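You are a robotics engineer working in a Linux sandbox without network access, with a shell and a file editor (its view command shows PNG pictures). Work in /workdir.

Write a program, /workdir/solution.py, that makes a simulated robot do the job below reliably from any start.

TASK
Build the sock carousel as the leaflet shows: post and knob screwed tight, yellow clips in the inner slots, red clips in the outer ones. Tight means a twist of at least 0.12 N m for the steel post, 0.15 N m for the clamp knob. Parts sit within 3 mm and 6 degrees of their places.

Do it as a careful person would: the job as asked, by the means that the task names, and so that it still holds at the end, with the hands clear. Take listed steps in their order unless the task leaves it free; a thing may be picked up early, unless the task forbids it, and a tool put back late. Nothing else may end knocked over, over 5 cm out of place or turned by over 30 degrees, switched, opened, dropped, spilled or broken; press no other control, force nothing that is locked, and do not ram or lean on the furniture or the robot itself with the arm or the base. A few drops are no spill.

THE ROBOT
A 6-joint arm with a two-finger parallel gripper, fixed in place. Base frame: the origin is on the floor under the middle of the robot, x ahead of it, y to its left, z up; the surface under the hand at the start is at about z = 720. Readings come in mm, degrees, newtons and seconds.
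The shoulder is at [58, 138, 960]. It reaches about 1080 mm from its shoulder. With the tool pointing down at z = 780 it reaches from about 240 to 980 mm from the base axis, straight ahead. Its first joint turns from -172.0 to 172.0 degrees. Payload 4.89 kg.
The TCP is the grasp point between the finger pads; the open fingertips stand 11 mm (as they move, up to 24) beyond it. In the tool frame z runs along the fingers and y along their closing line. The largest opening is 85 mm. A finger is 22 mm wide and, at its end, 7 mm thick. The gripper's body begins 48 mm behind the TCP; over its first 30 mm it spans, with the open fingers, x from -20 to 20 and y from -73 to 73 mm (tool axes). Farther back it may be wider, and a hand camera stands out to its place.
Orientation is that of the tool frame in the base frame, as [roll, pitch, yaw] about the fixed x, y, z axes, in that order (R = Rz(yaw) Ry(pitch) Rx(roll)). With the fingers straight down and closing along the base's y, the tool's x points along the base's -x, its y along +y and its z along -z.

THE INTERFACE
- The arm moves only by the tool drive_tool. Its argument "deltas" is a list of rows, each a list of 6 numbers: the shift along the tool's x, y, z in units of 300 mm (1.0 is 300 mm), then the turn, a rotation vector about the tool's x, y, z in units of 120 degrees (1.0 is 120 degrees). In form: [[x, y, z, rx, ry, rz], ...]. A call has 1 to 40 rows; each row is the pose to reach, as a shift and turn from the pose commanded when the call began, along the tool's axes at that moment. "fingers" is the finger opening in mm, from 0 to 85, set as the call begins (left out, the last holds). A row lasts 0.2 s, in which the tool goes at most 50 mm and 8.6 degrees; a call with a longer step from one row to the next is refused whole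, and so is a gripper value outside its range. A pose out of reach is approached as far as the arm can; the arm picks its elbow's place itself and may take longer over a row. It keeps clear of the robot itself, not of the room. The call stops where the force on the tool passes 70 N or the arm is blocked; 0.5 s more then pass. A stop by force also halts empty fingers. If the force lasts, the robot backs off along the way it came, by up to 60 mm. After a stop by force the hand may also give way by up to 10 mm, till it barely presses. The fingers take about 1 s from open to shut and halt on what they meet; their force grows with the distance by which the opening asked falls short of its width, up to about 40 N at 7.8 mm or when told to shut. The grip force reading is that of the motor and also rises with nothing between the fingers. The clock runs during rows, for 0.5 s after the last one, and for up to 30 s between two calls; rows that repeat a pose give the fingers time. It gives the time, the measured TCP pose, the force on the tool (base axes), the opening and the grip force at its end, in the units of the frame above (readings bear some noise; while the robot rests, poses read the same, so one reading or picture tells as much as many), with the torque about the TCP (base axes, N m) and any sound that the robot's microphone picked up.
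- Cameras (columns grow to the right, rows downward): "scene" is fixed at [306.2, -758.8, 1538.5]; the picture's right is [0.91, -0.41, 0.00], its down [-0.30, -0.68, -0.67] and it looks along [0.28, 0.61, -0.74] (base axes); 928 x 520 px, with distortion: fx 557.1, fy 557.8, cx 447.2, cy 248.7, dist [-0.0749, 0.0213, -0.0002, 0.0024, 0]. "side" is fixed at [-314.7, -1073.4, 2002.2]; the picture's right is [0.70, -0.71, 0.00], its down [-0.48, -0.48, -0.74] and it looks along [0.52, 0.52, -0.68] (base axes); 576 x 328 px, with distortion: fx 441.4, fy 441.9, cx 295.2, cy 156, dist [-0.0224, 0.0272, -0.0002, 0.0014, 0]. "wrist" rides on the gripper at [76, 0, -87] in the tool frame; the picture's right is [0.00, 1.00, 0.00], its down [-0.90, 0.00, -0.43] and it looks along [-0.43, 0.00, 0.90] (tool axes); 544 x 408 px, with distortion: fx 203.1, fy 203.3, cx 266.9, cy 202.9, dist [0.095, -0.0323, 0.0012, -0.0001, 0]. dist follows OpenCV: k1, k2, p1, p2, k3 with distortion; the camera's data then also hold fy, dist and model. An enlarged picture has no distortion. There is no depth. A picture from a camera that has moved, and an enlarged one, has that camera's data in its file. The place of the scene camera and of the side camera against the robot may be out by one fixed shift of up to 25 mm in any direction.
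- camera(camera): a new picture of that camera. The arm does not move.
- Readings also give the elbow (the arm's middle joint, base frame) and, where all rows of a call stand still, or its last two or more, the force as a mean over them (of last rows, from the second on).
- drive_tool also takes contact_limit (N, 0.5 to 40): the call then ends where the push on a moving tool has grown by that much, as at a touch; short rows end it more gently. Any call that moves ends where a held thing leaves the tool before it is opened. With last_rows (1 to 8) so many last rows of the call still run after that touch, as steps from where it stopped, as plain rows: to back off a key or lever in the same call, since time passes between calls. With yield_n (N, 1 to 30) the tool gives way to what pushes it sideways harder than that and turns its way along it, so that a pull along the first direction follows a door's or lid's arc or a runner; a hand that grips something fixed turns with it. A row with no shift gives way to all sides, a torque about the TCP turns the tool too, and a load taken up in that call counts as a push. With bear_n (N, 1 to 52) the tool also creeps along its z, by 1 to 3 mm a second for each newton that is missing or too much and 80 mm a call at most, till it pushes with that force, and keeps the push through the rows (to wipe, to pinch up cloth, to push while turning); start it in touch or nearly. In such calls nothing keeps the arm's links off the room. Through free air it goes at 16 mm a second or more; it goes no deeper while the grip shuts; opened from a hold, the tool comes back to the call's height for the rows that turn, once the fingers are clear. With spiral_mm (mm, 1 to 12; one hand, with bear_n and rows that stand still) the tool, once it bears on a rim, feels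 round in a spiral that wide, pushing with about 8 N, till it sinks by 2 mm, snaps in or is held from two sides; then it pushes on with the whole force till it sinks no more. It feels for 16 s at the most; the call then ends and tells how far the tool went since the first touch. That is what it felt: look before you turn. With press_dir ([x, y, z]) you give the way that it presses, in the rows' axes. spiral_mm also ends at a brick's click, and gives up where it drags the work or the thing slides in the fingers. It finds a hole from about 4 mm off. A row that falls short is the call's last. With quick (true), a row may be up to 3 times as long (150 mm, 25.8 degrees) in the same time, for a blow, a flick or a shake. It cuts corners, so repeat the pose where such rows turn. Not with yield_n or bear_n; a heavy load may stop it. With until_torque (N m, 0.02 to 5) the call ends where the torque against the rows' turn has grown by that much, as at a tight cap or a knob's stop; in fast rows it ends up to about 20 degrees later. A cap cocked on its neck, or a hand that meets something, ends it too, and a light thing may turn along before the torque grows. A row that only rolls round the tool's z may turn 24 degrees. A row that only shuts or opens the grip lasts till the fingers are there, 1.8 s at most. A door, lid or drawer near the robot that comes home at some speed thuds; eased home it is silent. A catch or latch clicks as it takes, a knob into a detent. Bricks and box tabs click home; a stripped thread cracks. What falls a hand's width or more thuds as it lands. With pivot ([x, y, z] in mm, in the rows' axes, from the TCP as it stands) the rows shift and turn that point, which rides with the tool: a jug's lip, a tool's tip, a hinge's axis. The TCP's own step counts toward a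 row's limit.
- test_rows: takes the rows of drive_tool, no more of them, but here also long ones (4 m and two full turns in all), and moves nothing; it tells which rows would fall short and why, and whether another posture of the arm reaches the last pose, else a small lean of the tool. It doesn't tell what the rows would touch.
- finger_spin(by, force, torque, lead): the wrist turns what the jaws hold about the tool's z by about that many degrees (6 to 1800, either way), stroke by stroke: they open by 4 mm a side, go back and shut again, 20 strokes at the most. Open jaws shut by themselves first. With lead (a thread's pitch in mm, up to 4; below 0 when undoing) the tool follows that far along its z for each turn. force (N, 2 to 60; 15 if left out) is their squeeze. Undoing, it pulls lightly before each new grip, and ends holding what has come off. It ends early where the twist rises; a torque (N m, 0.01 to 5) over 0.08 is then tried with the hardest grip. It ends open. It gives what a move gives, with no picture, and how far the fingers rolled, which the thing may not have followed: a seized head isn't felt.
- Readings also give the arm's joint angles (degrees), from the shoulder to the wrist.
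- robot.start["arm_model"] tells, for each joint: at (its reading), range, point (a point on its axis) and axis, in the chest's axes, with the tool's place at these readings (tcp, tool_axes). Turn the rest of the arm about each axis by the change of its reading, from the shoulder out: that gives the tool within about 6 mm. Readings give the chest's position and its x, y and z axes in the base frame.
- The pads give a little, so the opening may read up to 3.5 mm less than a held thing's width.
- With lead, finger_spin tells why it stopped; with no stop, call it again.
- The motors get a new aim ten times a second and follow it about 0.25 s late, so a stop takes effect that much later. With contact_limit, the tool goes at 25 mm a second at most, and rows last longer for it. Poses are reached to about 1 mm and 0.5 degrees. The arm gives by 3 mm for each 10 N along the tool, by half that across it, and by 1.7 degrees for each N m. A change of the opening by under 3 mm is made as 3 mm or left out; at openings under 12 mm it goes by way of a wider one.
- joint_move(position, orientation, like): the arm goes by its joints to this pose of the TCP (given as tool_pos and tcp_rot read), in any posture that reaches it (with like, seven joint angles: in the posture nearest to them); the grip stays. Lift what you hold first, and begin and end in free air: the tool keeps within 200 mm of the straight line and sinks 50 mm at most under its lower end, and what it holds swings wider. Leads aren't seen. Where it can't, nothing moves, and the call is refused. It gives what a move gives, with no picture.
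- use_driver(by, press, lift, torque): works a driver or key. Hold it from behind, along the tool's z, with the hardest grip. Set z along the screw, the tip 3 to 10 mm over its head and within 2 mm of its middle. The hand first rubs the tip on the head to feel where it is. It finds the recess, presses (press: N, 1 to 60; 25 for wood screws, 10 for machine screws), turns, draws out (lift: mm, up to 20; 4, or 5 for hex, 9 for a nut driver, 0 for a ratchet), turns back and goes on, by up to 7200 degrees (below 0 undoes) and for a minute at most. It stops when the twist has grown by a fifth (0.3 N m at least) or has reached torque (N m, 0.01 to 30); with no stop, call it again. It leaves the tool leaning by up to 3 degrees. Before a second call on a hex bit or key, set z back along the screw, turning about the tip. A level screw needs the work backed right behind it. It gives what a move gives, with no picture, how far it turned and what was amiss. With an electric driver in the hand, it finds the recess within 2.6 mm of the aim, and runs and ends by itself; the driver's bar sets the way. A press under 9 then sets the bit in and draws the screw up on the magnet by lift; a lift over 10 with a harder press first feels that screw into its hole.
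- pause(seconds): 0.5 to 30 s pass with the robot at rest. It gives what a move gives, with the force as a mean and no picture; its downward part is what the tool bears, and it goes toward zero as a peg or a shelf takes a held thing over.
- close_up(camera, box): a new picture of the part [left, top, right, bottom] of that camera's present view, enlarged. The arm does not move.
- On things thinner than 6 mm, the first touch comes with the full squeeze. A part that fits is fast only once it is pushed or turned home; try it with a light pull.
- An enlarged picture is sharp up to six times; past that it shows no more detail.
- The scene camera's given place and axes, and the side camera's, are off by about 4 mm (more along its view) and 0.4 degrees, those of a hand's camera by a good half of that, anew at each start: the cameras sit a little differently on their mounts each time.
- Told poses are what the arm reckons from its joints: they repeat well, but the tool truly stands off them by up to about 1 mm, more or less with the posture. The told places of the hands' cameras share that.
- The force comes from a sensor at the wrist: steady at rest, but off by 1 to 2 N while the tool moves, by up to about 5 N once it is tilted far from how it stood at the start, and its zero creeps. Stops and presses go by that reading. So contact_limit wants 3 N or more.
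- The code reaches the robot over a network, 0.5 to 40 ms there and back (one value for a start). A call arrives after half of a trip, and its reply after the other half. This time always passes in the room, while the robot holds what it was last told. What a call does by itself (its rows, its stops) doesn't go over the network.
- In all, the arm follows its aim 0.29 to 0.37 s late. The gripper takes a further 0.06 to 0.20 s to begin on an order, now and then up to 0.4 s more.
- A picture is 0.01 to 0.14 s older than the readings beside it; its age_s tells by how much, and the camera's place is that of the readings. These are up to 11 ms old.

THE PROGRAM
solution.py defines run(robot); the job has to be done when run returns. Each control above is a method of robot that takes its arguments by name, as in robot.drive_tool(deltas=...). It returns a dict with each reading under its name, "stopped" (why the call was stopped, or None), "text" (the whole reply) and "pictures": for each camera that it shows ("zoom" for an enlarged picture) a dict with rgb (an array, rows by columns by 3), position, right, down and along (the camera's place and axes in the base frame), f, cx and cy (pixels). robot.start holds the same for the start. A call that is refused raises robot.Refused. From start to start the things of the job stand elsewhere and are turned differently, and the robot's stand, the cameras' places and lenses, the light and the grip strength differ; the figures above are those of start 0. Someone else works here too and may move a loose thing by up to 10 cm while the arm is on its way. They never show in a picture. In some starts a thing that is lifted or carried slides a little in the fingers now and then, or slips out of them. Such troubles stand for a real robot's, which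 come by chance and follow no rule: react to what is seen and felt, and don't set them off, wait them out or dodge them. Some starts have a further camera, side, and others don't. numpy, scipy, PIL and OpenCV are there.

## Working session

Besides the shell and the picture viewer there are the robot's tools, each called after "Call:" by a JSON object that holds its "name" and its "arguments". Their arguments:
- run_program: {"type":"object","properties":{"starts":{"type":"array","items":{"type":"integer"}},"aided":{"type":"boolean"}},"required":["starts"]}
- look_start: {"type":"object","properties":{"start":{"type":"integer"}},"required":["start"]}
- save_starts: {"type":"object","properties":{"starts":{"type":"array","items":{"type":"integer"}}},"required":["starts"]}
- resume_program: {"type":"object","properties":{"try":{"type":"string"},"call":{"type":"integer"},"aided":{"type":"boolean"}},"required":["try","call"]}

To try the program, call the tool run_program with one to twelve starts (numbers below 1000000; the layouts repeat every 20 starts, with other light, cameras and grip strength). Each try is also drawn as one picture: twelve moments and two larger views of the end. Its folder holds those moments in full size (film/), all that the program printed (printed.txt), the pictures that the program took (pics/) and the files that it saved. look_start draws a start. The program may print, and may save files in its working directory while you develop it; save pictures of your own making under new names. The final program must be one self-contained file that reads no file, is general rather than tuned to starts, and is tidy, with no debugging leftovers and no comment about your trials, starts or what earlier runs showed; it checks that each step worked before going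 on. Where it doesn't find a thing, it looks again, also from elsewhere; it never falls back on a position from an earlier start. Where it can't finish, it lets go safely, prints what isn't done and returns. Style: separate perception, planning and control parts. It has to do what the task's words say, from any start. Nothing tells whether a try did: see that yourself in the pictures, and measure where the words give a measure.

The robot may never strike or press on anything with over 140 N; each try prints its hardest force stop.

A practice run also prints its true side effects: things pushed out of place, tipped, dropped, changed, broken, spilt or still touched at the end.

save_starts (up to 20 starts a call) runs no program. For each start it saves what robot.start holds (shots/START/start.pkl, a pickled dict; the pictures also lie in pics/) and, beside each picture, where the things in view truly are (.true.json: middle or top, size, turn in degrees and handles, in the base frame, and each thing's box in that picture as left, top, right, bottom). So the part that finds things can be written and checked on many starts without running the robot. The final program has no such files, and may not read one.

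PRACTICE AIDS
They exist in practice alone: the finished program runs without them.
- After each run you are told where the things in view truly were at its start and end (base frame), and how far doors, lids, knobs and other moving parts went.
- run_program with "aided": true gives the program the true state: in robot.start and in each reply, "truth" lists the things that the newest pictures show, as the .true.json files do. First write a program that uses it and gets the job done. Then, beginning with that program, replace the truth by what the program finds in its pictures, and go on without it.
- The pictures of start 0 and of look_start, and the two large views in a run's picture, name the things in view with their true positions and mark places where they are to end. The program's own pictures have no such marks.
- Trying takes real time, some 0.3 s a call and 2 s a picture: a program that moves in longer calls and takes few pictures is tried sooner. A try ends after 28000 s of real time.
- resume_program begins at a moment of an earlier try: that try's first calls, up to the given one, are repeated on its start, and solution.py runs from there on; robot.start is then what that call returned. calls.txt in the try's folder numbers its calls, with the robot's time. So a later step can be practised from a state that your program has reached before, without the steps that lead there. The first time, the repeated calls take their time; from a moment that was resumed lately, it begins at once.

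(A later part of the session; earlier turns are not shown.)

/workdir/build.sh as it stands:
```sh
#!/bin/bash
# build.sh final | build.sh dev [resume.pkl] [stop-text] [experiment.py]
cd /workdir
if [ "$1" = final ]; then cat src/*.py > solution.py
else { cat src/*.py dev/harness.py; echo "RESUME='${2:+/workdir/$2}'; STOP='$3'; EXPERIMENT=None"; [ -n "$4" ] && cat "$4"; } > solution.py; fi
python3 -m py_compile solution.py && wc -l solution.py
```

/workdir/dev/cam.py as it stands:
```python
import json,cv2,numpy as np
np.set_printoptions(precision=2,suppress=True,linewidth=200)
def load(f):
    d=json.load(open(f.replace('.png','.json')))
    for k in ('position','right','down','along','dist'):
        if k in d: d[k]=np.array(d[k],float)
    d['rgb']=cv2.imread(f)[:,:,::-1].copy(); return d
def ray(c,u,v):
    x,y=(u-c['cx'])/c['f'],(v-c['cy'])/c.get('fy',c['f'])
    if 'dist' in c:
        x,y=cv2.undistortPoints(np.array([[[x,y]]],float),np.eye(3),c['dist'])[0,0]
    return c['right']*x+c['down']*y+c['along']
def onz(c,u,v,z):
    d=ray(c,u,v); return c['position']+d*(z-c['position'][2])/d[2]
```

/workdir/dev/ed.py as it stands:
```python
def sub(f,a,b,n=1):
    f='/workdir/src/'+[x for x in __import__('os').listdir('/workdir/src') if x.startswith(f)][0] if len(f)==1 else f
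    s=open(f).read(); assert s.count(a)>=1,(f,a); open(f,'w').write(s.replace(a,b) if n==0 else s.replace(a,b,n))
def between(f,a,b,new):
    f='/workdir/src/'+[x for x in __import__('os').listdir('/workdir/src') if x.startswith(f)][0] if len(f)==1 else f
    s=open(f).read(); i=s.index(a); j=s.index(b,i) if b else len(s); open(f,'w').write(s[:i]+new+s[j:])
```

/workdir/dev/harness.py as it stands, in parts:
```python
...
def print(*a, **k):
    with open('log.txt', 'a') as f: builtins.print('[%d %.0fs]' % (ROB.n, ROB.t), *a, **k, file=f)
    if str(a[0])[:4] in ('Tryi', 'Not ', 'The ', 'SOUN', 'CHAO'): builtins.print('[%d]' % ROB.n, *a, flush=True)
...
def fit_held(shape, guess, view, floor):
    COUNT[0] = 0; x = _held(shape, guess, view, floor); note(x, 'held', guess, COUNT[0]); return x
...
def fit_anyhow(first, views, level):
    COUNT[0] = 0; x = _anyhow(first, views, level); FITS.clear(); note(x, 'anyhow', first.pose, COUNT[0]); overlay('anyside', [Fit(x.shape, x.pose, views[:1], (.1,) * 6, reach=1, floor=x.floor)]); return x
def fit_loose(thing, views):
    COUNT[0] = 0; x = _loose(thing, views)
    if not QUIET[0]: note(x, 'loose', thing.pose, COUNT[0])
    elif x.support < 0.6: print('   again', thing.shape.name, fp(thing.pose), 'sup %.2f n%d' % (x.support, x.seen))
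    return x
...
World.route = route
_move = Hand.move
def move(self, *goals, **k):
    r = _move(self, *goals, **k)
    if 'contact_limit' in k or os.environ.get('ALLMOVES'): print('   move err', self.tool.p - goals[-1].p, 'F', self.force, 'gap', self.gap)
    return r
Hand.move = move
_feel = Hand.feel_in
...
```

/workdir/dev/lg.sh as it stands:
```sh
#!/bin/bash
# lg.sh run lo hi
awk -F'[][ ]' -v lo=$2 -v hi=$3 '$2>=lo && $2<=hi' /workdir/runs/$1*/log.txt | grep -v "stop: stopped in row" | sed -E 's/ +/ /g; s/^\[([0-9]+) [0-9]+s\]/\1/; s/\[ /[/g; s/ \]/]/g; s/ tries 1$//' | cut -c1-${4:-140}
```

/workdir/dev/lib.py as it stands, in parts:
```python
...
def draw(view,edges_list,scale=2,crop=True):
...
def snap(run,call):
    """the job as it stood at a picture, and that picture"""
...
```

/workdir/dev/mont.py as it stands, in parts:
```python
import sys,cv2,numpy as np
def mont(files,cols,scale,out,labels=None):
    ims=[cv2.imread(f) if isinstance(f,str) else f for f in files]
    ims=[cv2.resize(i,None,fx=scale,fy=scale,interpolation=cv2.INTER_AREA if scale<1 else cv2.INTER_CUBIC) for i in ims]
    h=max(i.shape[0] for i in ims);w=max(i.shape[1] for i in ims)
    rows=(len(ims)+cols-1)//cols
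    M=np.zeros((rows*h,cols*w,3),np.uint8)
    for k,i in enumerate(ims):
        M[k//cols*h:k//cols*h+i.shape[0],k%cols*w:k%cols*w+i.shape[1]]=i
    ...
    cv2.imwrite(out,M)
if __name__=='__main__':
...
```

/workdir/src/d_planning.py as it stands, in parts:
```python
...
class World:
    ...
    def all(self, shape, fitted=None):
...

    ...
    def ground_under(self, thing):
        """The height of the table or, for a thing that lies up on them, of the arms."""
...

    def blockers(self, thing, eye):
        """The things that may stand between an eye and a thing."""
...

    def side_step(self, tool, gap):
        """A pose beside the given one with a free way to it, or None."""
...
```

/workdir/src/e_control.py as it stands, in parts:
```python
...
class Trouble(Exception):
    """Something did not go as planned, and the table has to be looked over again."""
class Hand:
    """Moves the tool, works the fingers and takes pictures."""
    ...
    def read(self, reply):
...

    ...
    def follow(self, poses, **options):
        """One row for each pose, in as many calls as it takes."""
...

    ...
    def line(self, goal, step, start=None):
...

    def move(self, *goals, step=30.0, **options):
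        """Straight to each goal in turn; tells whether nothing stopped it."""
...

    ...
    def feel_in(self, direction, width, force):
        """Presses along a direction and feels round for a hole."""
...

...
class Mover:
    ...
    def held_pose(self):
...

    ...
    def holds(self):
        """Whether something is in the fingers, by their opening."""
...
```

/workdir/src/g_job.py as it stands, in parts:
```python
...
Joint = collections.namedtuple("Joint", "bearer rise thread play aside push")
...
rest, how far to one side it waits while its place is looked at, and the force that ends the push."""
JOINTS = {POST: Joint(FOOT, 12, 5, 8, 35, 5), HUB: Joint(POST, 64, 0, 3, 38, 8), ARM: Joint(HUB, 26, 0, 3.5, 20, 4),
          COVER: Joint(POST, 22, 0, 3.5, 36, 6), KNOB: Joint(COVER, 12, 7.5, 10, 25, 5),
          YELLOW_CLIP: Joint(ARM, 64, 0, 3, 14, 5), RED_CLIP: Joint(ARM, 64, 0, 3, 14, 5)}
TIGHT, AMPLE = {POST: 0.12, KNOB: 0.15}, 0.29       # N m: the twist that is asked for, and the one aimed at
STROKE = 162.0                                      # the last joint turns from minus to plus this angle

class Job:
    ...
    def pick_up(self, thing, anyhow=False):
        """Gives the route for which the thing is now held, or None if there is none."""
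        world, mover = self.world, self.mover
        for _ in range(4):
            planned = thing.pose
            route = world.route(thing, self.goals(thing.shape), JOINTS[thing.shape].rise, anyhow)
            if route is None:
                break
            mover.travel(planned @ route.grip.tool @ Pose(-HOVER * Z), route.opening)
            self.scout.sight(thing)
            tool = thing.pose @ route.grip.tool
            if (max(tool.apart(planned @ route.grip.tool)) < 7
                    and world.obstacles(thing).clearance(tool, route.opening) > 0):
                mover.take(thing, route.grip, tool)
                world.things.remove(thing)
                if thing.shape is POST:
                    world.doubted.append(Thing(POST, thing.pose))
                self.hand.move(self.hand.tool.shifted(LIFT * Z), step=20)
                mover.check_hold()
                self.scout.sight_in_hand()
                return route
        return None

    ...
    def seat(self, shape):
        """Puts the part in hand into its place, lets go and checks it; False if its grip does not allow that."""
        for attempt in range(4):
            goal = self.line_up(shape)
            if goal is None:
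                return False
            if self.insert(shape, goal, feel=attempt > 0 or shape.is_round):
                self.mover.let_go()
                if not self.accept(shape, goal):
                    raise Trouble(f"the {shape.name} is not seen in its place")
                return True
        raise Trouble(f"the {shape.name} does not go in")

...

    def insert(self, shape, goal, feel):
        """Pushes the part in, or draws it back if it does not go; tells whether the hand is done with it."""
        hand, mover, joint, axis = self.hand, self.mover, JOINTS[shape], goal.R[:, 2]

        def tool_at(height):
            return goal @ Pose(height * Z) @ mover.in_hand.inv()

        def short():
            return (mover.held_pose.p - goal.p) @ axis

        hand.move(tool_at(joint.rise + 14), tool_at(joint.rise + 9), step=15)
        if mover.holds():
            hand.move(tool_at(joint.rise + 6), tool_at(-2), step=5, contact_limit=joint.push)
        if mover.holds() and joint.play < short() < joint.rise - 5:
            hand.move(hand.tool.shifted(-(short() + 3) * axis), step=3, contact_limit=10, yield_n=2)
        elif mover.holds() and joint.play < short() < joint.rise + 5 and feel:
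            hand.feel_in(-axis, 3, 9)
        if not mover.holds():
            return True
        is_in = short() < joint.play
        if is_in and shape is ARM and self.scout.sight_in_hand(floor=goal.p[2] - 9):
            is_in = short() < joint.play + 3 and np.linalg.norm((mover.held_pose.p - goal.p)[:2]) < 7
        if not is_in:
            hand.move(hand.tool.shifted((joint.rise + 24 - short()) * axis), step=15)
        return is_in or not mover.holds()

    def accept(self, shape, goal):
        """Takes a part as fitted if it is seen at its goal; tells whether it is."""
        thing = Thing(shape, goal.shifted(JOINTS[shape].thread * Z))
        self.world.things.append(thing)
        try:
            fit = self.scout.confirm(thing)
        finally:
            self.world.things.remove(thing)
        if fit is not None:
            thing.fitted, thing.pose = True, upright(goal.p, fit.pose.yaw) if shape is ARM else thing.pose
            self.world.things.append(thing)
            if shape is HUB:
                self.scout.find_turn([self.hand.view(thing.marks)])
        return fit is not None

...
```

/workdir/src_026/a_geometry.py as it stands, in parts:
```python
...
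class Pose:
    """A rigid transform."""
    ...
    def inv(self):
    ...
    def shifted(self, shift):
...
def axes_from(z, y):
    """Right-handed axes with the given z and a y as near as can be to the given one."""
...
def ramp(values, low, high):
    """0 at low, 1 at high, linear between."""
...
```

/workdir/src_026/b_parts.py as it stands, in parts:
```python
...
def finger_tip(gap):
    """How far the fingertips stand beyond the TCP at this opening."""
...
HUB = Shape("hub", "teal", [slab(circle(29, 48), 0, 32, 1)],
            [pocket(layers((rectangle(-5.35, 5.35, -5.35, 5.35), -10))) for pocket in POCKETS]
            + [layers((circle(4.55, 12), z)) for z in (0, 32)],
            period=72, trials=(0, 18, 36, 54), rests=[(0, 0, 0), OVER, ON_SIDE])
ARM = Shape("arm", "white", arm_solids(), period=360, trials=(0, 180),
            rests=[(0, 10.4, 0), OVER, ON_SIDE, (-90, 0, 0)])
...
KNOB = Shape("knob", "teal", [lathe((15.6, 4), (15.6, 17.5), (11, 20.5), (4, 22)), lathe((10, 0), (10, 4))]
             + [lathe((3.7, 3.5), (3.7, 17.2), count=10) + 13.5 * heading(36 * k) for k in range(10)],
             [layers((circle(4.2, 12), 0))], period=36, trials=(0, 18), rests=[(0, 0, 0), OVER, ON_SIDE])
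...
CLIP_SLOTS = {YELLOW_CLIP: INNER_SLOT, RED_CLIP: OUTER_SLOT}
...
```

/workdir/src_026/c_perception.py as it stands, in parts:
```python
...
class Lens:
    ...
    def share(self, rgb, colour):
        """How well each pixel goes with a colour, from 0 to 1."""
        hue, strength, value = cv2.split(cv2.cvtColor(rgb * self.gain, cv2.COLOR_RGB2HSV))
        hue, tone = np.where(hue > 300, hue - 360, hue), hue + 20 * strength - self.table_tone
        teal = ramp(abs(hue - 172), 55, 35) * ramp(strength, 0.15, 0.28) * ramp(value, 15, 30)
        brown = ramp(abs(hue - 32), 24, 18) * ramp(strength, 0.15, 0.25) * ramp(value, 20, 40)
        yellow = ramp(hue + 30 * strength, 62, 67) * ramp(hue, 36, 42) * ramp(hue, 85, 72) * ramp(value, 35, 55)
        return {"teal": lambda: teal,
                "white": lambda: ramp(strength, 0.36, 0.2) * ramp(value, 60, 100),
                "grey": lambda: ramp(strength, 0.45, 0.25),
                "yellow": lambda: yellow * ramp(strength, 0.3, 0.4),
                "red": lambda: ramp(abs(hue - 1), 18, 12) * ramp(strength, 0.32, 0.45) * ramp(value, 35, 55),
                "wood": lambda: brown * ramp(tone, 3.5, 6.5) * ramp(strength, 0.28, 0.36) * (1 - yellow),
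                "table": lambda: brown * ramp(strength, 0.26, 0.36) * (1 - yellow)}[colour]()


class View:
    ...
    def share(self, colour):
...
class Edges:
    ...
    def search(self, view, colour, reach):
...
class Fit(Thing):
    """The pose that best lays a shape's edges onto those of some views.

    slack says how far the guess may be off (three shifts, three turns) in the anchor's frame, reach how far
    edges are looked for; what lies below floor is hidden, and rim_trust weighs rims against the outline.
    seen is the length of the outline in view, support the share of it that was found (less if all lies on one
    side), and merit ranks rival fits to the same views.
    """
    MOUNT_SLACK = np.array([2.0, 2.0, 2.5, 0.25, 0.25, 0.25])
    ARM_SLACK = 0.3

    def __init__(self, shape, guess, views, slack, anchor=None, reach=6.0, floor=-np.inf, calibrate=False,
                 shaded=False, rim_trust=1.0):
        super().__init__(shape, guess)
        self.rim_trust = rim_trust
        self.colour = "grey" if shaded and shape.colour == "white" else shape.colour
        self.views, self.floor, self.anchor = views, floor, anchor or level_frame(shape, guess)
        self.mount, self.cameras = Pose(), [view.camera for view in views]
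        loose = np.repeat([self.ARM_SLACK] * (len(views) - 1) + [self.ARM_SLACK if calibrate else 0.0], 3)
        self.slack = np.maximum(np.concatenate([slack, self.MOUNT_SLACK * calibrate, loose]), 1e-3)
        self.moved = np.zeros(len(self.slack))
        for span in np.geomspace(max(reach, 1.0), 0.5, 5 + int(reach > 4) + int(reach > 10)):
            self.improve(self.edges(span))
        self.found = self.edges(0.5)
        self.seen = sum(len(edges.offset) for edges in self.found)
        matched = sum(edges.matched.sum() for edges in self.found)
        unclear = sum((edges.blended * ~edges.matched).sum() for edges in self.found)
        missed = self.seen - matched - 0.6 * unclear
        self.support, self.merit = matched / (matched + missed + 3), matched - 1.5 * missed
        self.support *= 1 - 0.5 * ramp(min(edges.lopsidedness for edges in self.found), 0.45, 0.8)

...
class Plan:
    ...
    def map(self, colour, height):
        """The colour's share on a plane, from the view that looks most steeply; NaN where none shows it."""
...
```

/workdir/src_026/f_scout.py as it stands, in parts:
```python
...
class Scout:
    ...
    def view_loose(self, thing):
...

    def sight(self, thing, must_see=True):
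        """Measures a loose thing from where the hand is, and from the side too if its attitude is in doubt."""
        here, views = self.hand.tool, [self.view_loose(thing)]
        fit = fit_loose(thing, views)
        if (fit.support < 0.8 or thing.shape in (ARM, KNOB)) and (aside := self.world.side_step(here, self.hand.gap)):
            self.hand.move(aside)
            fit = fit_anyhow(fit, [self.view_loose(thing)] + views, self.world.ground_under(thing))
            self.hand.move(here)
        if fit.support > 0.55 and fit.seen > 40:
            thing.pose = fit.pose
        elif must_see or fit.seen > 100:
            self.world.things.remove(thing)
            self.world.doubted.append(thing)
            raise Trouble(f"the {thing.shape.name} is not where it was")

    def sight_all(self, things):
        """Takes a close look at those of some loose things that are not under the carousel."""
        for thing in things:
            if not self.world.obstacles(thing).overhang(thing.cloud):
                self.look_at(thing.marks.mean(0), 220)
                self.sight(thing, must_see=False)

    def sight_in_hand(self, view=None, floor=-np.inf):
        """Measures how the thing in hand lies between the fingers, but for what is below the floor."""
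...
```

View /tmp/m.png

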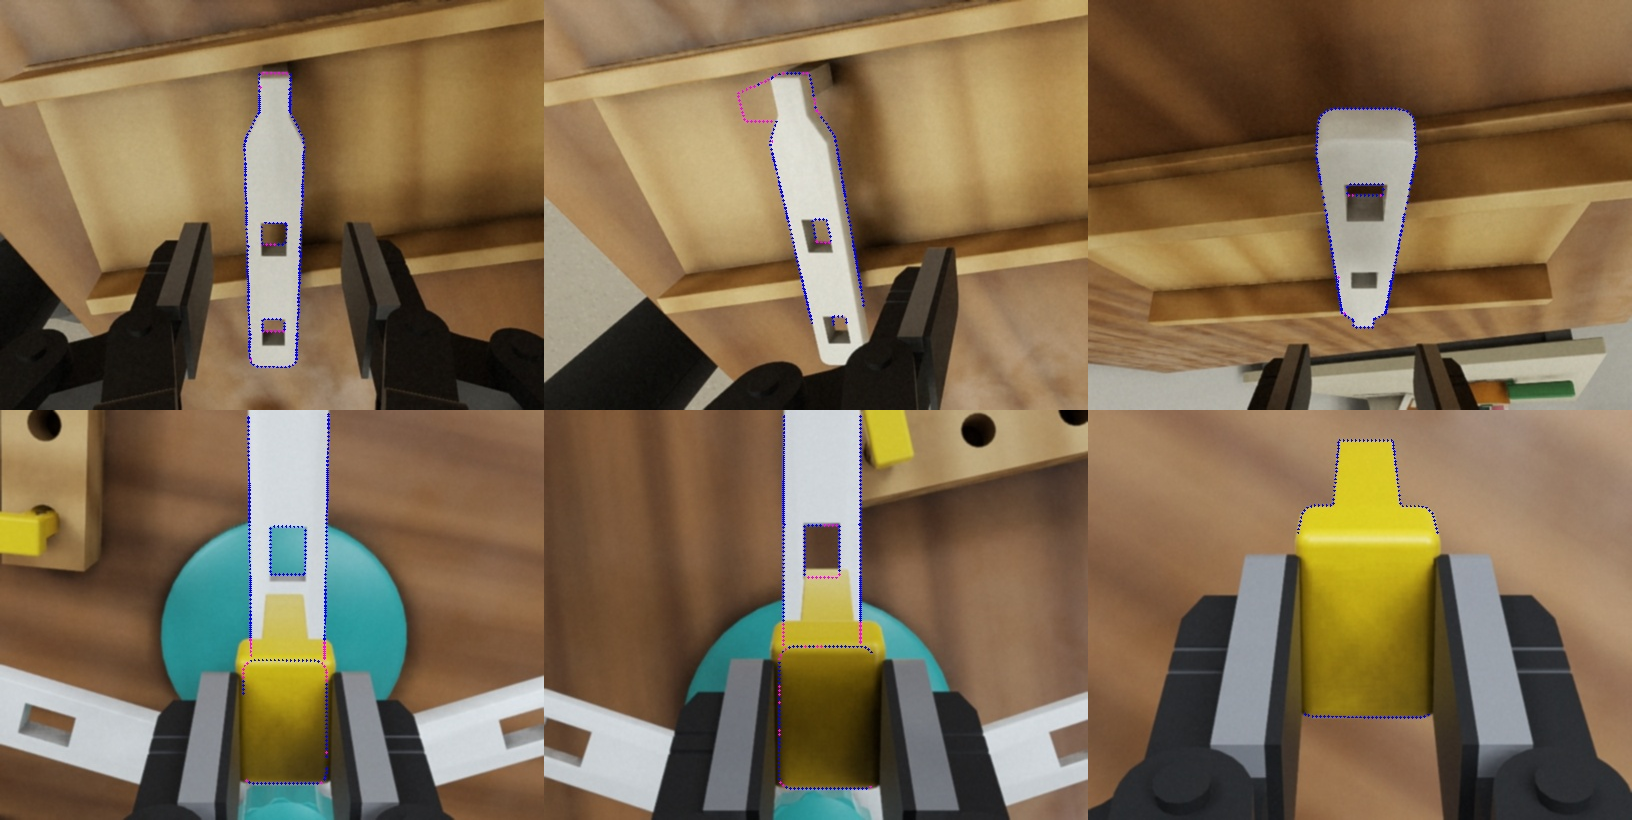

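```bash
cd /workdir && cat > /tmp/t7.py <<'EOF'
exec(open('/workdir/dev/lib.py').read())
job,v=snap('027_start95',350); L=job.hand.lens
hsv=cv2.cvtColor(v.smooth*L.gain,cv2.COLOR_RGB2HSV)
print('tone',L.table_tone,L.gain)
for name,(c,r) in dict(body_tip=(285,195),body=(285,220),front=(285,240),frontl=(250,240),top=(285,280),dark=(285,350),rackclip=(25,120),rack=(40,70),table=(450,60)).items():
    h,s,val=hsv[r,c]; print(name,v.smooth[r,c].round(),'h %.0f s %.2f v %.0f  h+30s %.0f'%(h,s,val,h+30*s),'share %.2f'%v.share('yellow')[r,c])
m=job.mover; g=m.held_pose
pads = v.tool @ Pose((finger_tip(v.gap) - 8) * Z)
k=Fit(m.held.shape,g,[v],np.array((3,.7,3,.7,3,.7)),pads,4,shaded=True); print(k.support,k.seen,k.merit)
e=k.found[0]; print(np.column_stack([e.pixels,e.offset,e.weight,e.inside])[~e.matched].round(1)[::3])
cv2.imwrite('/tmp/m.png',draw(v,k.found,3))
EOF
python3 /tmp/t7.py
```

```text
tone 37.076236724853516 [1.01 1.   1.  ]
body_tip [202. 191. 115.] h 51 s 0.44 v 204  h+30s 64 share 0.44
body [204. 188.  88.] h 51 s 0.57 v 205  h+30s 68 share 1.00
front [206. 191.  68.] h 53 s 0.67 v 207  h+30s 73 share 1.00
frontl [207. 190.  58.] h 53 s 0.72 v 208  h+30s 74 share 1.00
top [184. 161.  21.] h 51 s 0.88 v 185  h+30s 78 share 1.00
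dark [93. 76. 18.] h 46 s 0.81 v 93  h+30s 70 share 1.00
rackclip [208. 193.  39.] h 54 s 0.81 v 209  h+30s 79 share 1.00
rack [162. 130.  84.] h 35 s 0.48 v 162  h+30s 49 share 0.00
table [132.  96.  70.] h 25 s 0.47 v 133  h+30s 39 share 0.00
0.655342095849147 74 15.055955469608307
[[323.4 372.3   0.6   0.1   0.2]
 [329.9 238.4   2.1   1.    1. ]
 [264.4 198.5   0.4   0.    0.1]
 [265.5 188.9  -4.5   0.    0. ]
 [270.5 183.3  -4.9   0.    0. ]
 [282.5 183.3  -0.4   0.    0. ]
 [294.5 183.4  -0.4   0.1   0.1]
 [303.2 186.1  -0.1   0.    0. ]]
```

```bash
cd /workdir && grep -h -A1 "move err" runs/02[67]*/log.txt | grep -c "held arm"; grep -H "held arm sup 0.[0-6]" runs/02[067]*/log.txt | cut -c1-150; cat > /tmp/e3.py <<'EOF'
exec(open('/workdir/dev/ed.py').read())
sub('c','''        return {"teal": lambda: teal,
''','''        red = ramp(abs(hue - 1), 18, 12) * ramp(value, 35, 55)
        return {"teal": lambda: teal,
''')
sub('c','''                "red": lambda: ramp(abs(hue - 1), 18, 12) * ramp(strength, 0.32, 0.45) * ramp(value, 35, 55),
''','''                "pale yellow": lambda: np.maximum(yellow, ramp(abs(hue - 60), 16, 12)) * ramp(strength, 0.16, 0.26),
                "red": lambda: red * ramp(strength, 0.32, 0.45),
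                "pale red": lambda: red * ramp(strength, 0.2, 0.3),
''')
sub('c','''    ARM_SLACK = 0.3
''','''    ARM_SLACK = 0.3
    UNEVENLY_LIT = {"white": "grey", "yellow": "pale yellow", "red": "pale red"}
''')
sub('c','''        self.colour = "grey" if shaded and shape.colour == "white" else shape.colour
''','''        self.colour = self.UNEVENLY_LIT.get(shape.colour, shape.colour) if shaded else shape.colour
''')
between('f','    def sight(self, thing, must_see=True):','    def sight_all','''    def sight(self, thing, earlier=(), must_see=True):
        """Measures a loose thing from where the hand is; if its attitude is in doubt, also from the side and by
        earlier views. Gives the new views."""
        here, views = self.hand.tool, [self.view_loose(thing)]
        fit = fit_loose(thing, views)
        if (fit.support < 0.8 or thing.shape in (ARM, KNOB)) and (aside := self.world.side_step(here, self.hand.gap)):
            self.hand.move(aside)
            views.insert(0, self.view_loose(thing))
            fit = fit_anyhow(fit, [*earlier, *views], self.world.ground_under(thing))
            self.hand.move(here)
        if fit.support > 0.55 and fit.seen > 40:
            thing.pose = fit.pose
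        elif must_see or fit.seen > 100:
            self.world.things.remove(thing)
            self.world.doubted.append(thing)
            raise Trouble(f"the {thing.shape.name} is not where it was")
        return views

''')
sub('g','''        world, mover = self.world, self.mover
        for _ in range(4):
            planned''','''        world, mover, views = self.world, self.mover, []
        for _ in range(4):
            planned''')
sub('g','''            self.scout.sight(thing)
''','''            views = self.scout.sight(thing, views)
''')
sub('g','''STROKE = 162.0 ''','''TAPS = sorted(itertools.product(1.6 * np.arange(-2, 4), (0, 1.6, -1.6)),     # spots at which an arm's peg is tried
              key=lambda spot: np.hypot(spot[0] - 0.6, 1.5 * spot[1]))
STROKE = 162.0 ''')
between('g','    def insert(self, shape, goal, feel):','    def accept','''    def insert(self, shape, goal, feel):
        """Pushes the part in, or draws it back if it does not go; tells whether the hand is done with it.

        An arm would swing in the fingers if it were rubbed about on the hub, so its peg taps for the pocket.
        """
        hand, mover, joint, axis = self.hand, self.mover, JOINTS[shape], goal.R[:, 2]
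        plane = axes_from(axis, np.cross(axis, hand.tool.R[:, 0]))

        def tool_at(height, spot=(0, 0)):
            return goal.shifted(plane @ (*spot, height)) @ mover.in_hand.inv()

        def short():
            return (mover.held_pose.p - goal.p) @ axis

        def is_at_mouth():
            return mover.holds() and abs(short() - joint.rise) < 5

        hand.move(tool_at(joint.rise + 14), tool_at(joint.rise + 9), step=15)
        if mover.holds():
            hand.move(tool_at(joint.rise + 6), tool_at(-2), step=4, contact_limit=joint.push)
        for spot in TAPS[1:] if shape is ARM else ():
            if is_at_mouth():
                hand.move(hand.tool.shifted(2.9 * axis), tool_at(joint.rise + 4, spot), tool_at(-2, spot), step=3,
                          contact_limit=joint.push)
        if mover.holds() and joint.play < short() < joint.rise - 5:
            hand.move(hand.tool.shifted(-(short() + 3) * axis), step=3, contact_limit=10, yield_n=2)
        elif feel and is_at_mouth() and joint.play < short():
            hand.feel_in(-axis, 3, 9)
        if not mover.holds():
            return True
        is_in = -8 < short() < joint.play
        if is_in and shape is ARM:
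            is_in = (self.scout.sight_in_hand(floor=goal.p[2] - 9) and short() < joint.play + 3
                     and np.linalg.norm((mover.held_pose.p - goal.p)[:2]) < 8)
        if not is_in:
            hand.move(hand.tool.shifted((joint.rise + 24 - short()) * axis), step=15)
        return is_in or not mover.holds()

''')
sub('g','feel=attempt > 0 or shape.is_round)','feel=shape.is_round or shape in CLIP_SLOTS and attempt > 0)')
EOF
cp -r src src_027; python3 /tmp/e3.py; cat > /tmp/t8.py <<'EOF'
exec(open('/workdir/dev/lib.py').read())
import re,multiprocessing as mp
print([tuple(np.round(t,1)) for t in TAPS])
def work(d):
    run=d.split('/')[-1]; out=[]
    calls=[int(l[1:].split()[0]) for l in open(d+'/log.txt') if re.search('held (yellow|red)',l)]
    for c in calls[::2]+[350]*(run=='027_start95'):
        try: job,v=snap(run,c)
        except Exception as e: continue
        m=job.mover; r=[]
        for table in ({"white":"grey"},{"white": "grey", "yellow": "pale yellow", "red": "pale red"}):
            Fit.UNEVENLY_LIT=table; r.append(fit_held(m.held.shape,m.held_pose,v,-np.inf))
        out.append((run,c,m.held.shape.name,r[0].support,r[1].support,np.linalg.norm(r[0].pose(-64*Z)-r[1].pose(-64*Z))))
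    return out
with mp.Pool(6) as p: R=sum(p.map(work,sorted(glob.glob('/workdir/runs/02[67]*'))),[])
for name in ('yellow clip','red clip'):
    a=np.array([r[3:] for r in R if r[2]==name]); print(name,len(a),a.mean(0),np.percentile(a[:,0],5),np.percentile(a[:,1],5))
for r in R:
    if r[5]>1.0 or abs(r[3]-r[4])>0.1: print(r[:3],np.round(r[3:],2))
EOF
nproc; python3 /tmp/t8.py
```

```text
261
runs/027_start109/log.txt:[167 311s]    held arm sup 0.69 n118 shift [-0.1  0.3 -1.8] turn [0.9 2.  0.2] tries 37
runs/027_start109/log.txt:[217 407s]    held arm sup 0.00 n0 shift [0. 0. 0.] turn [0. 0. 0.] tries 37
2
[(np.float64(0.0), np.float64(0.0)), (np.float64(1.6), np.float64(0.0)), (np.float64(-1.6), np.float64(0.0)), (np.float64(0.0), np.float64(1.6)), (np.float64(0.0), np.float64(-1.6)), (np.float64(3.2), np.float64(0.0)), (np.float64(1.6), np.float64(1.6)), (np.float64(1.6), np.float64(-1.6)), (np.float64(-1.6), np.float64(1.6)), (np.float64(-1.6), np.float64(-1.6)), (np.float64(3.2), np.float64(1.6)), (np.float64(3.2), np.float64(-1.6)), (np.float64(-3.2), np.float64(0.0)), (np.float64(4.8), np.float64(0.0)), (np.float64(-3.2), np.float64(1.6)), (np.float64(-3.2), np.float64(-1.6)), (np.float64(4.8), np.float64(1.6)), (np.float64(4.8), np.float64(-1.6))]
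yellow clip 117 [0.87 0.87 0.47] 0.6852226108443161 0.6840827567435961
red clip 108 [0.92 0.92 0.09] 0.8058224791560994 0.8140708351360694
('026_start84', 418, 'red clip') [0.88 0.96 1.42]
('026_start88', 400, 'red clip') [0.95 0.82 0.91]
('027_start101', 522, 'red clip') [0.75 0.81 1.78]
('027_start111', 370, 'red clip') [0.82 0.94 1.59]
('027_start111', 383, 'red clip') [0.89 0.93 2.32]
('027_start95', 476, 'yellow clip') [0.91 0.97 2.03]
('027_start95', 527, 'yellow clip') [ 0.88  0.93 14.34]
('027_start95', 350, 'yellow clip') [ 0.86  0.89 35.43]
```

```bash
cd /workdir && cat > /tmp/e4.py <<'EOF'
exec(open('/workdir/dev/ed.py').read())
sub('c','''        red = ramp(abs(hue - 1), 18, 12) * ramp(value, 35, 55)
''','')
sub('c','''                "red": lambda: red * ramp(strength, 0.32, 0.45),
                "pale red": lambda: red * ramp(strength, 0.2, 0.3),
''','''                "red": lambda: ramp(abs(hue - 1), 18, 12) * ramp(strength, 0.32, 0.45) * ramp(value, 35, 55),
''')
sub('c',', "red": "pale red"}','}')
EOF
python3 /tmp/e4.py; dev/lg.sh 027_start95 522 535; cat > /tmp/t9.py <<'EOF'
exec(open('/workdir/dev/lib.py').read())
ims=[]
for c in (350,527):
    job,v=snap('027_start95',c); m=job.mover
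    for table in ({"white":"grey"},{"white": "grey", "yellow": "pale yellow"}):
        Fit.UNEVENLY_LIT=table; f=fit_held(m.held.shape,m.held_pose,v,-np.inf); ims.append(cv2.resize(draw(v,f.found,2,False),None,fx=.4,fy=.4,interpolation=cv2.INTER_AREA)); print(c,f.support,f.seen,f.pose.tilt)
cv2.imwrite('/tmp/m.png',np.hstack(ims))
# the tray arm with two pairs of views
job,_=snap('027_start101',241); th=job.world.all(ARM,False)[0]
def V(c):
    j,v=snap('027_start101',c); v.lens=job.hand.lens; v.blockers=j.world.blockers(j.world.all(ARM,False)[0],v.told.p); return v
above,slant=[V(238),V(236)],[V(243),V(241)]
f=fit_anyhow(fit_loose(th,slant[1:]),above+slant,job.world.level); print(f.pose.tilt,f.support)
th.pose=f.pose
f=fit_anyhow(fit_loose(th,above[1:]),slant+above,job.world.level); print(f.pose.tilt,f.support)
EOF
python3 /tmp/t9.py
```

```text
522 move err [0.33 0.07 0.23] F [0.4 0. -0.2] gap 31.7
525 held yellow clip sup 0.91 n97 shift [-0.3 -0.9 0.] turn [-1.6 0.3 0.2]
527 held yellow clip sup 0.88 n62 shift [-0.8 -6. 1.4] turn [-12.1 1.7 0.2] tries 37
527 fitted arm sup 0.99 n231 shift [-1. 0.6 0.2] turn [-0.2 -0. -0.3]
527 WAIT shifted [-4.43 -38.75 5.] lean 24
529 held yellow clip sup 0.81 n58 shift [-2.2 -12.3 3.] turn [-21.3 3.3 -0.] tries 37
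529 fitted arm sup 0.99 n238 shift [0.1 -0.1 0.] turn [-0.1 -0. 0.]
529 WAIT shifted [6.96 38.37 5.] lean 46
531 held yellow clip sup 0.83 n60 shift [2.4 17.9 4.3] turn [33.4 -5. 0.2] tries 37
531 fitted arm sup 0.96 n180 shift [-0. 0.2 0.2] turn [-0.1 -0. 0.1]
533 move err [0.16 -0.29 1.34] F [0.5 0.3 3.] gap 18.0
350 0.8614033191694894 76 17.623286271221495
350 0.8902439024390244 79 0.5860746517544767
527 0.8826644580610226 62 11.908837872432422
527 0.9324324324324325 71 0.39447077961688826
1.0999598111826812 0.9398991183550781
1.114829291492819 0.9390266108870714
```

```bash
cd /workdir && ./build.sh dev runs/027_start109/ck0111.pkl "fit the cover"
```

```text
2314 solution.py
```

Call:
{"name": "resume_program", "arguments": {"try": "027_start109", "call": 111}}

```text
start 109: the program ran to its end; ended at 491 s after 171 calls; force stops 0; side effects: none; picture: runs/028_start109/film.png
truly, at the start (base frame, mm): carousel foot middle [764.0, -248.0, 738.0], turned 43.0 degrees; pocketed hub middle [577.0, -113.0, 736.0], turned 65.0 degrees; white carousel arm middle [771.0, -32.0, 726.0], turned 15.0 degrees; white carousel arm middle [580.0, -8.0, 726.0], turned 159.0 degrees; white carousel arm middle [894.0, 2.0, 726.0], turned -91.0 degrees; white carousel arm middle [592.0, 284.0, 726.0], turned -72.0 degrees; white carousel arm middle [832.0, 204.0, 738.0], turned 179.0 degrees; round hub cover middle [546.0, -403.0, 725.0], turned 92.0 degrees; yellow sock clip middle [624.0, -410.0, 764.0], turned -97.0 degrees; yellow sock clip middle [674.0, -416.0, 764.0], turned -97.0 degrees; yellow sock clip middle [723.0, -422.0, 764.0], turned -97.0 degrees; yellow sock clip middle [773.0, -428.0, 764.0], turned -97.0 degrees; yellow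 sock clip middle [822.0, -435.0, 764.0], turned -97.0 degrees; red sock clip middle [576.0, -513.0, 764.0], turned -91.0 degrees; red sock clip middle [626.0, -513.0, 764.0], turned -91.0 degrees; red sock clip middle [676.0, -513.0, 764.0], turned -91.0 degrees
truly, at the end (base frame, mm): carousel foot middle [751.0, -166.0, 738.0], turned 43.0 degrees; pocketed hub middle [751.0, -165.0, 880.0], turned 105.0 degrees; white carousel arm middle [834.0, -198.0, 887.0], turned -21.0 degrees; white carousel arm middle [666.0, -188.0, 887.0], turned -165.0 degrees; white carousel arm middle [746.0, -254.0, 887.0], turned -93.0 degrees; white carousel arm middle [807.0, -97.0, 887.0], turned 51.0 degrees; white carousel arm middle [704.0, -91.0, 887.0], turned 123.0 degrees; round hub cover middle [546.0, -403.0, 725.0], turned 92.0 degrees; yellow sock clip middle [624.0, -410.0, 764.0], turned -97.0 degrees; yellow sock clip middle [674.0, -416.0, 764.0], turned -97.0 degrees; yellow sock clip middle [723.0, -422.0, 764.0], turned -97.0 degrees; yellow sock clip middle [773.0, -428.0, 764.0], turned -97.0 degrees; yellow sock clip middle [822.0, -435.0, 764.0], turned -97.0 degrees; red sock clip middle [576.0, -513.0, 764.0], turned -91.0 degrees; red sock clip middle [626.0, -513.0, 764.0], turned -91.0 degrees; red sock clip middle [676.0, -513.0, 764.0], turned -91.0 degrees
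[120] Trying again, since the arm has left the fingers.
[282] The carousel is built.
```

```bash
cd /workdir && dev/lg.sh 028_start109 150 290 150 | grep -v "loose arm\|anyhow"
```

```text
150 move err [0.48 0.22 0.15] F [-0.7 0.7 0.] gap 37.5
153 held arm sup 0.96 n186 shift [-0.6 0.8 -0.5] turn [-0.1 0.2 -0.1]
155 held arm sup 0.84 n158 shift [-0.6 0.5 -0.5] turn [-0. 0. 0.]
155 fitted hub sup 0.91 n181 shift [0.2 -0.5 -0.9] turn [0.2 0.1 0.1]
157 move err [-0.37 0.22 3.39] F [-0.5 0.6 1.2] gap 23.9
159 held arm sup 0.75 n151 shift [0.1 -0.3 -0.] turn [0.2 0.4 0.1] tries 37
162 fitted arm sup 0.79 n294 shift [-0.7 -0.6 -1.6] turn [0.9 2.7 -0.6]
162 STEP fit the arm
162 route arm [894.3 67.7 755.6] yaw -91.2 tilt 10.2 cost 0.8 at [32. 0. 11.] lean 5/5 j6 83/70 open 38 0.0s
168 move err [-0.33 0.11 0.34] F [0.7 -0.3 0.3] gap 39.1
171 held arm sup 0.98 n165 shift [0.3 -0.4 -0.4] turn [0.3 -0.1 0.2]
173 held arm sup 0.96 n124 shift [-0.2 0.6 0.2] turn [-0.3 -0. -0.1]
173 fitted hub sup 0.92 n143 shift [0.1 0.2 -0.] turn [-0.2 0.4 -0.6]
175 move err [0.01 0.21 3.17] F [-0.2 -0.1 -0.2] gap 23.9
177 held arm sup 0.94 n133 shift [-0.1 -0.1 -0.1] turn [0.6 -0.1 0.]
180 fitted arm sup 0.99 n293 shift [-0.8 0.5 -1.7] turn [3. -0.5 -0.3]
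180 STEP fit the arm
180 route arm [641.1 -31.1 758.6] yaw 159.4 tilt 10.7 cost 4.3 at [32. 0. 11.] lean 6/5 j6 5/-37 open 38 0.0s
186 move err [-0.3 -0.37 0.23] F [-0.4 0.5 0.7] gap 39.1
189 held arm sup 0.99 n335 shift [0.3 0.9 -0.5] turn [0. 0.1 0.1]
189 WAIT shifted [12.5 38.33 5.] lean 5
191 held arm sup 0.99 n364 shift [0.5 0.1 -0.5] turn [-0.2 0.1 0.1]
191 fitted hub sup 0.75 n29 shift [0.5 -0. 0.] turn [0. 0.6 -0.] tries 6
193 move err [0.07 0.19 27.11] F [-0.1 -0.1 -0.9] gap 23.9
195 move err [0.44 -0.11 26.28] F [-0.3 -0.4 -0.1] gap 23.9
197 move err [1.1 0.49 26.54] F [0. -0.3 -0.7] gap 23.9
199 move err [0.17 -0.84 25.32] F [-0.6 -0.6 -0.1] gap 23.9
201 move err [0.57 1.12 24.2] F [-0.1 -0.2 -1.2] gap 23.9
203 move err [0.02 -0.41 20.95] F [-0.4 -0.5 -1.] gap 23.9
205 move err [-0.38 -0.52 16.38] F [0. -0.4 -1.] gap 23.9
207 WAIT shifted [40.29 -1.36 5.] lean 5
209 held arm sup 0.89 n327 shift [0.5 -2.7 -7.7] turn [-12.3 -6.9 0.4]
209 fitted hub sup 0.93 n51 shift [-0.3 -0.8 -0.1] turn [1.4 0.1 2.5]
209 WAIT shifted [28.83 56.73 25.] lean 20
211 held arm sup 0.98 n330 shift [1.4 1. -0.5] turn [0.6 -2.6 -0.3]
211 fitted hub sup 0.83 n38 shift [0.5 0.6 -0.1] turn [-0.1 0.3 -0.9] tries 6
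213 move err [1.13 -0.47 27.24] F [0.2 -0.2 -2.] gap 23.9
215 move err [-0.11 0.39 1.21] F [-0.2 0.6 -1.1] gap 23.9
217 held arm sup 0.99 n289 shift [-0.2 0.3 -0.9] turn [0.4 -2.1 -0.]
220 fitted arm sup 0.99 n345 shift [-1.2 -0.9 -1.8] turn [1. -2.8 1.]
220 STEP fit the arm
220 route arm [901.5 201.8 719.3] yaw 178.8 tilt 177.8 cost 12.5 at [48. 0. -31.] lean 31/60 j6 6/-18 open 38 VIA [569.4 -24. 723.6] yaw 30.0 tilt 90.
226 move err [0.23 -0.38 -0.37] F [-1.1 0.6 1.3] gap 38.8
229 held arm sup 0.97 n334 shift [0. 0.7 -0.5] turn [-0. 0. 0.3]
231 held arm sup 0.91 n339 shift [0.7 0.5 -0.8] turn [0.1 -0.1 0.]
233 move err [-0.43 -0.64 2.6] F [-1.4 -1. -3.3] gap 23.9
236 route arm [568.8 -24.8 723.8] yaw 74.0 tilt 89.8 cost 11.3 at [51. 0. 6.] lean 30/58 j6 -58/-146 open 38 0.0s
242 move err [0.37 0.08 0.11] F [-0.2 -0.8 1.4] gap 39.1
245 held arm sup 0.86 n102 shift [-0.4 0.7 -0.6] turn [-0.1 0.4 -0.]
245 WAIT shifted [-33.38 61.53 15.] lean 58
247 held arm sup 0.84 n79 shift [0.8 1. -3.6] turn [-3.5 -2.5 -0.1] tries 37
247 fitted hub sup 0.94 n45 shift [-0.7 -0.9 0.] turn [1. -0.5 1.6]
249 move err [0.2 -1.06 28.89] F [-2.7 0.5 -0.6] gap 23.9
251 move err [1.05 -1. 29.16] F [-2.4 0.4 1.] gap 23.9
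253 move err [0.64 -0.02 18.42] F [-3.3 -0.9 -1.] gap 23.9
255 move err [-0.03 0.6 2.22] F [-3.4 0.4 3.2] gap 23.9
256 held arm sup 0.82 n81 shift [0.1 -0.1 -0.6] turn [-1. -0.6 0.2]
259 fitted arm sup 0.97 n325 shift [-1.7 1.9 -0.9] turn [-1.6 -1.4 -0.]
259 STEP fit the arm
259 route arm [570.9 346.1 758.] yaw -71.6 tilt 11.5 cost 0.9 at [32. 0. 11.] lean 7/6 j6 87/-73 open 38 0.0s
265 move err [0.26 0.4 -0.14] F [0. -0.4 -0.5] gap 39.1
268 held arm sup 0.98 n165 shift [0.3 0.7 -0.2] turn [0.5 0.3 0.1]
270 held arm sup 0.97 n121 shift [1. 1.2 0.1] turn [-0.1 -0.2 -0.1]
270 fitted hub sup 0.88 n70 shift [-0.9 1.7 0.1] turn [-0.7 -0.4 0.7]
272 move err [0.27 -1.09 28.63] F [0.4 -0.2 -0.5] gap 23.9
274 move err [0.49 -0.76 28.25] F [0.8 0.8 -0.3] gap 23.9
276 move err [-0.36 -0.72 3.01] F [0.6 -1. 0.6] gap 23.9
278 held arm sup 0.95 n136 shift [-0.5 -0. -0.9] turn [-1.1 0.9 0.1]
281 fitted arm sup 0.97 n323 shift [0.1 0.2 -0.2] turn [-1.8 1.1 0.]
281 STEP fit the cover
282 move err [0.9 -0.2 0.09] F [0.7 0. -0.5] gap 36.0
282 The carousel is built.
```

```bash
cd /workdir && cat > /tmp/e5.py <<'EOF'
exec(open('/workdir/dev/ed.py').read())
between('g','''        hand.move(tool_at(joint.rise + 14), tool_at(joint.rise + 9), step=15)''','''        if mover.holds() and joint.play < short() < joint.rise - 5:''','''        def press(spot):
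            ends = [hand.tool.shifted(2.5 * axis * is_at_mouth())]
            ends += [tool_at(height, spot) for height in (joint.rise + 3, joint.rise - 4, -2)]
            legs = [hand.line(end, step, start) for start, end, step in zip(ends, ends[1:], (3, 1, 5))]
            hand.follow(sum(legs, ends[:1]) + ends[-1:], contact_limit=joint.push)

        hand.move(tool_at(joint.rise + 14), tool_at(joint.rise + 9), step=15)
        for number, spot in enumerate(TAPS if shape is ARM else TAPS[:1]):
            if is_at_mouth() if number else mover.holds():
                press(spot)
''')
sub('g','''ARM: Joint(HUB, 26, 0, 3.5, 20, 4)''','''ARM: Joint(HUB, 26, 0, 3.5, 20, 3.5)''')
sub('/workdir/dev/harness.py','''_move = Hand.move
def move(self, *goals, **k):
    r = _move(self, *goals, **k)
''','''_move = Hand.follow
def move(self, goals, **k):
    r = _move(self, goals, **k)
''')
sub('/workdir/dev/harness.py','Hand.move = move','Hand.follow = move')
EOF
python3 /tmp/e5.py; ./build.sh dev runs/027_start109/ck0111.pkl "fit the cover"
```

```text
2317 solution.py
```

Call:
{"name": "resume_program", "arguments": {"try": "027_start109", "call": 111}}

```text
start 109: the program ran to its end; ended at 414 s after 117 calls; force stops 0; side effects: none; picture: runs/029_start109/film.png
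truly, at the start (base frame, mm): carousel foot middle [764.0, -248.0, 738.0], turned 43.0 degrees; pocketed hub middle [577.0, -113.0, 736.0], turned 65.0 degrees; white carousel arm middle [771.0, -32.0, 726.0], turned 15.0 degrees; white carousel arm middle [580.0, -8.0, 726.0], turned 159.0 degrees; white carousel arm middle [894.0, 2.0, 726.0], turned -91.0 degrees; white carousel arm middle [592.0, 284.0, 726.0], turned -72.0 degrees; white carousel arm middle [832.0, 204.0, 738.0], turned 179.0 degrees; round hub cover middle [546.0, -403.0, 725.0], turned 92.0 degrees; yellow sock clip middle [624.0, -410.0, 764.0], turned -97.0 degrees; yellow sock clip middle [674.0, -416.0, 764.0], turned -97.0 degrees; yellow sock clip middle [723.0, -422.0, 764.0], turned -97.0 degrees; yellow sock clip middle [773.0, -428.0, 764.0], turned -97.0 degrees; yellow sock clip middle [822.0, -435.0, 764.0], turned -97.0 degrees; red sock clip middle [576.0, -513.0, 764.0], turned -91.0 degrees; red sock clip middle [626.0, -513.0, 764.0], turned -91.0 degrees; red sock clip middle [676.0, -513.0, 764.0], turned -91.0 degrees
truly, at the end (base frame, mm): carousel foot middle [751.0, -166.0, 738.0], turned 43.0 degrees; pocketed hub middle [751.0, -166.0, 880.0], turned 101.0 degrees; white carousel arm middle [831.0, -203.0, 887.0], turned -25.0 degrees; white carousel arm middle [664.0, -183.0, 887.0], turned -169.0 degrees; white carousel arm middle [741.0, -254.0, 887.0], turned -97.0 degrees; white carousel arm middle [811.0, -101.0, 887.0], turned 47.0 degrees; white carousel arm middle [708.0, -89.0, 887.0], turned 119.0 degrees; round hub cover middle [546.0, -403.0, 725.0], turned 92.0 degrees; yellow sock clip middle [624.0, -410.0, 764.0], turned -97.0 degrees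; yellow sock clip middle [674.0, -416.0, 764.0], turned -97.0 degrees; yellow sock clip middle [723.0, -422.0, 764.0], turned -97.0 degrees; yellow sock clip middle [773.0, -428.0, 764.0], turned -97.0 degrees; yellow sock clip middle [822.0, -435.0, 764.0], turned -97.0 degrees; red sock clip middle [576.0, -513.0, 764.0], turned -91.0 degrees; red sock clip middle [626.0, -513.0, 764.0], turned -91.0 degrees; red sock clip middle [676.0, -513.0, 764.0], turned -91.0 degrees
[228] The carousel is built.
```

```bash
cd /workdir && dev/lg.sh 029_start109 150 390 150 | grep -v "loose arm\|anyhow"
```

```text
155 move err [0.29 0.07 0.1] F [-0.6 -0.1 0.8] gap 39.1
158 held arm sup 0.99 n340 shift [-0.1 0.8 -0.3] turn [-0.1 0.1 0.3]
158 WAIT shifted [12.71 38.26 5.] lean 6
160 held arm sup 0.99 n342 shift [0.4 0.1 -0.5] turn [-0.1 -0.1 -0.]
160 fitted hub sup 0.72 n28 shift [0.1 -0.2 -0.1] turn [0. 0.8 0.1] tries 6
162 move err [0.68 0.01 27.99] F [-0.9 0. -0.2] gap 23.9
164 move err [0.06 -0.01 1.04] F [-0.2 0.4 -0.7] gap 23.9
166 held arm sup 0.98 n331 shift [0.4 0.6 -0.8] turn [0.4 -1.8 -0.2]
169 fitted arm sup 0.98 n341 shift [-1.3 -0.7 -3.6] turn [0.8 -3.6 0.5]
169 STEP fit the arm
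169 route arm [902. 202.1 718.9] yaw 178.9 tilt 178.5 cost 12.5 at [48. 0. -31.] lean 30/60 j6 6/-18 open 38 VIA [569.4 -24. 723.6] yaw 30.0 tilt 90.0
175 move err [0.65 0.53 0.14] F [-0.7 0.4 1.3] gap 39.1
178 held arm sup 0.97 n343 shift [-0.8 0.7 -0.7] turn [-0.1 0.1 0.6]
180 held arm sup 0.90 n356 shift [0.6 0.6 -0.9] turn [0. 0.2 -0.]
182 move err [-0.4 0. 2.49] F [-1.7 -1.2 -2.1] gap 23.9
185 route arm [569.1 -24. 723.6] yaw 63.8 tilt 89.9 cost 11.6 at [51. 0. 6.] lean 30/59 j6 -58/-144 open 38 0.0s
191 move err [0.47 0.35 -0.36] F [0. 0.1 1.3] gap 39.1
194 held arm sup 0.86 n92 shift [-0.7 0.4 0.2] turn [-0.1 -0.1 0.]
194 WAIT shifted [-29.28 63.58 15.] lean 59
196 held arm sup 0.81 n74 shift [0.1 1.1 -1.8] turn [-0.8 -0.5 0.3]
196 fitted hub sup 0.93 n43 shift [-0.6 -1.4 0.1] turn [1.2 -0.7 0.4]
198 move err [-0.15 -0.01 28.26] F [-3. 1.2 1.5] gap 23.9
200 move err [0.66 -1.12 28.01] F [-2.7 -0.2 1.1] gap 23.9
202 move err [-0.25 0.11 2.11] F [-3.1 0. 0.4] gap 23.9
204 held arm sup 0.86 n80 shift [0.1 0.2 -0.5] turn [-0.7 -0.5 -0.2]
207 fitted arm sup 0.99 n327 shift [-2.2 1.6 -1.] turn [-1.8 -0.5 0.7]
207 STEP fit the arm
207 route arm [570.5 345.4 760.2] yaw -71.5 tilt 12.1 cost 0.9 at [32. 0. 11.] lean 7/6 j6 87/-70 open 38 0.0s
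213 move err [-0.49 0.31 -0.11] F [0.4 -0.5 0.5] gap 39.1
216 held arm sup 0.98 n161 shift [0.5 0.4 -0.2] turn [0.3 0.1 0.1]
218 held arm sup 0.93 n147 shift [0.2 1.1 -0.3] turn [-0.3 0.1 -0.]
218 fitted hub sup 0.87 n73 shift [-0.9 1.7 0.] turn [-0.7 -0.3 0.9]
220 move err [0. -0.69 28.79] F [0. -0.2 -0.5] gap 23.9
222 move err [1.4 0.57 3.29] F [0.2 1. 0.3] gap 23.9
224 held arm sup 0.93 n138 shift [0.5 0.1 0.2] turn [-0.2 0.1 -0.]
227 fitted arm sup 0.96 n329 shift [1.1 -0.8 0.6] turn [-1.1 0.6 -0.4]
227 STEP fit the cover
228 move err [0. 0.2 0.29] F [0.2 -0.5 -0.7] gap 36.0
228 The carousel is built.
```

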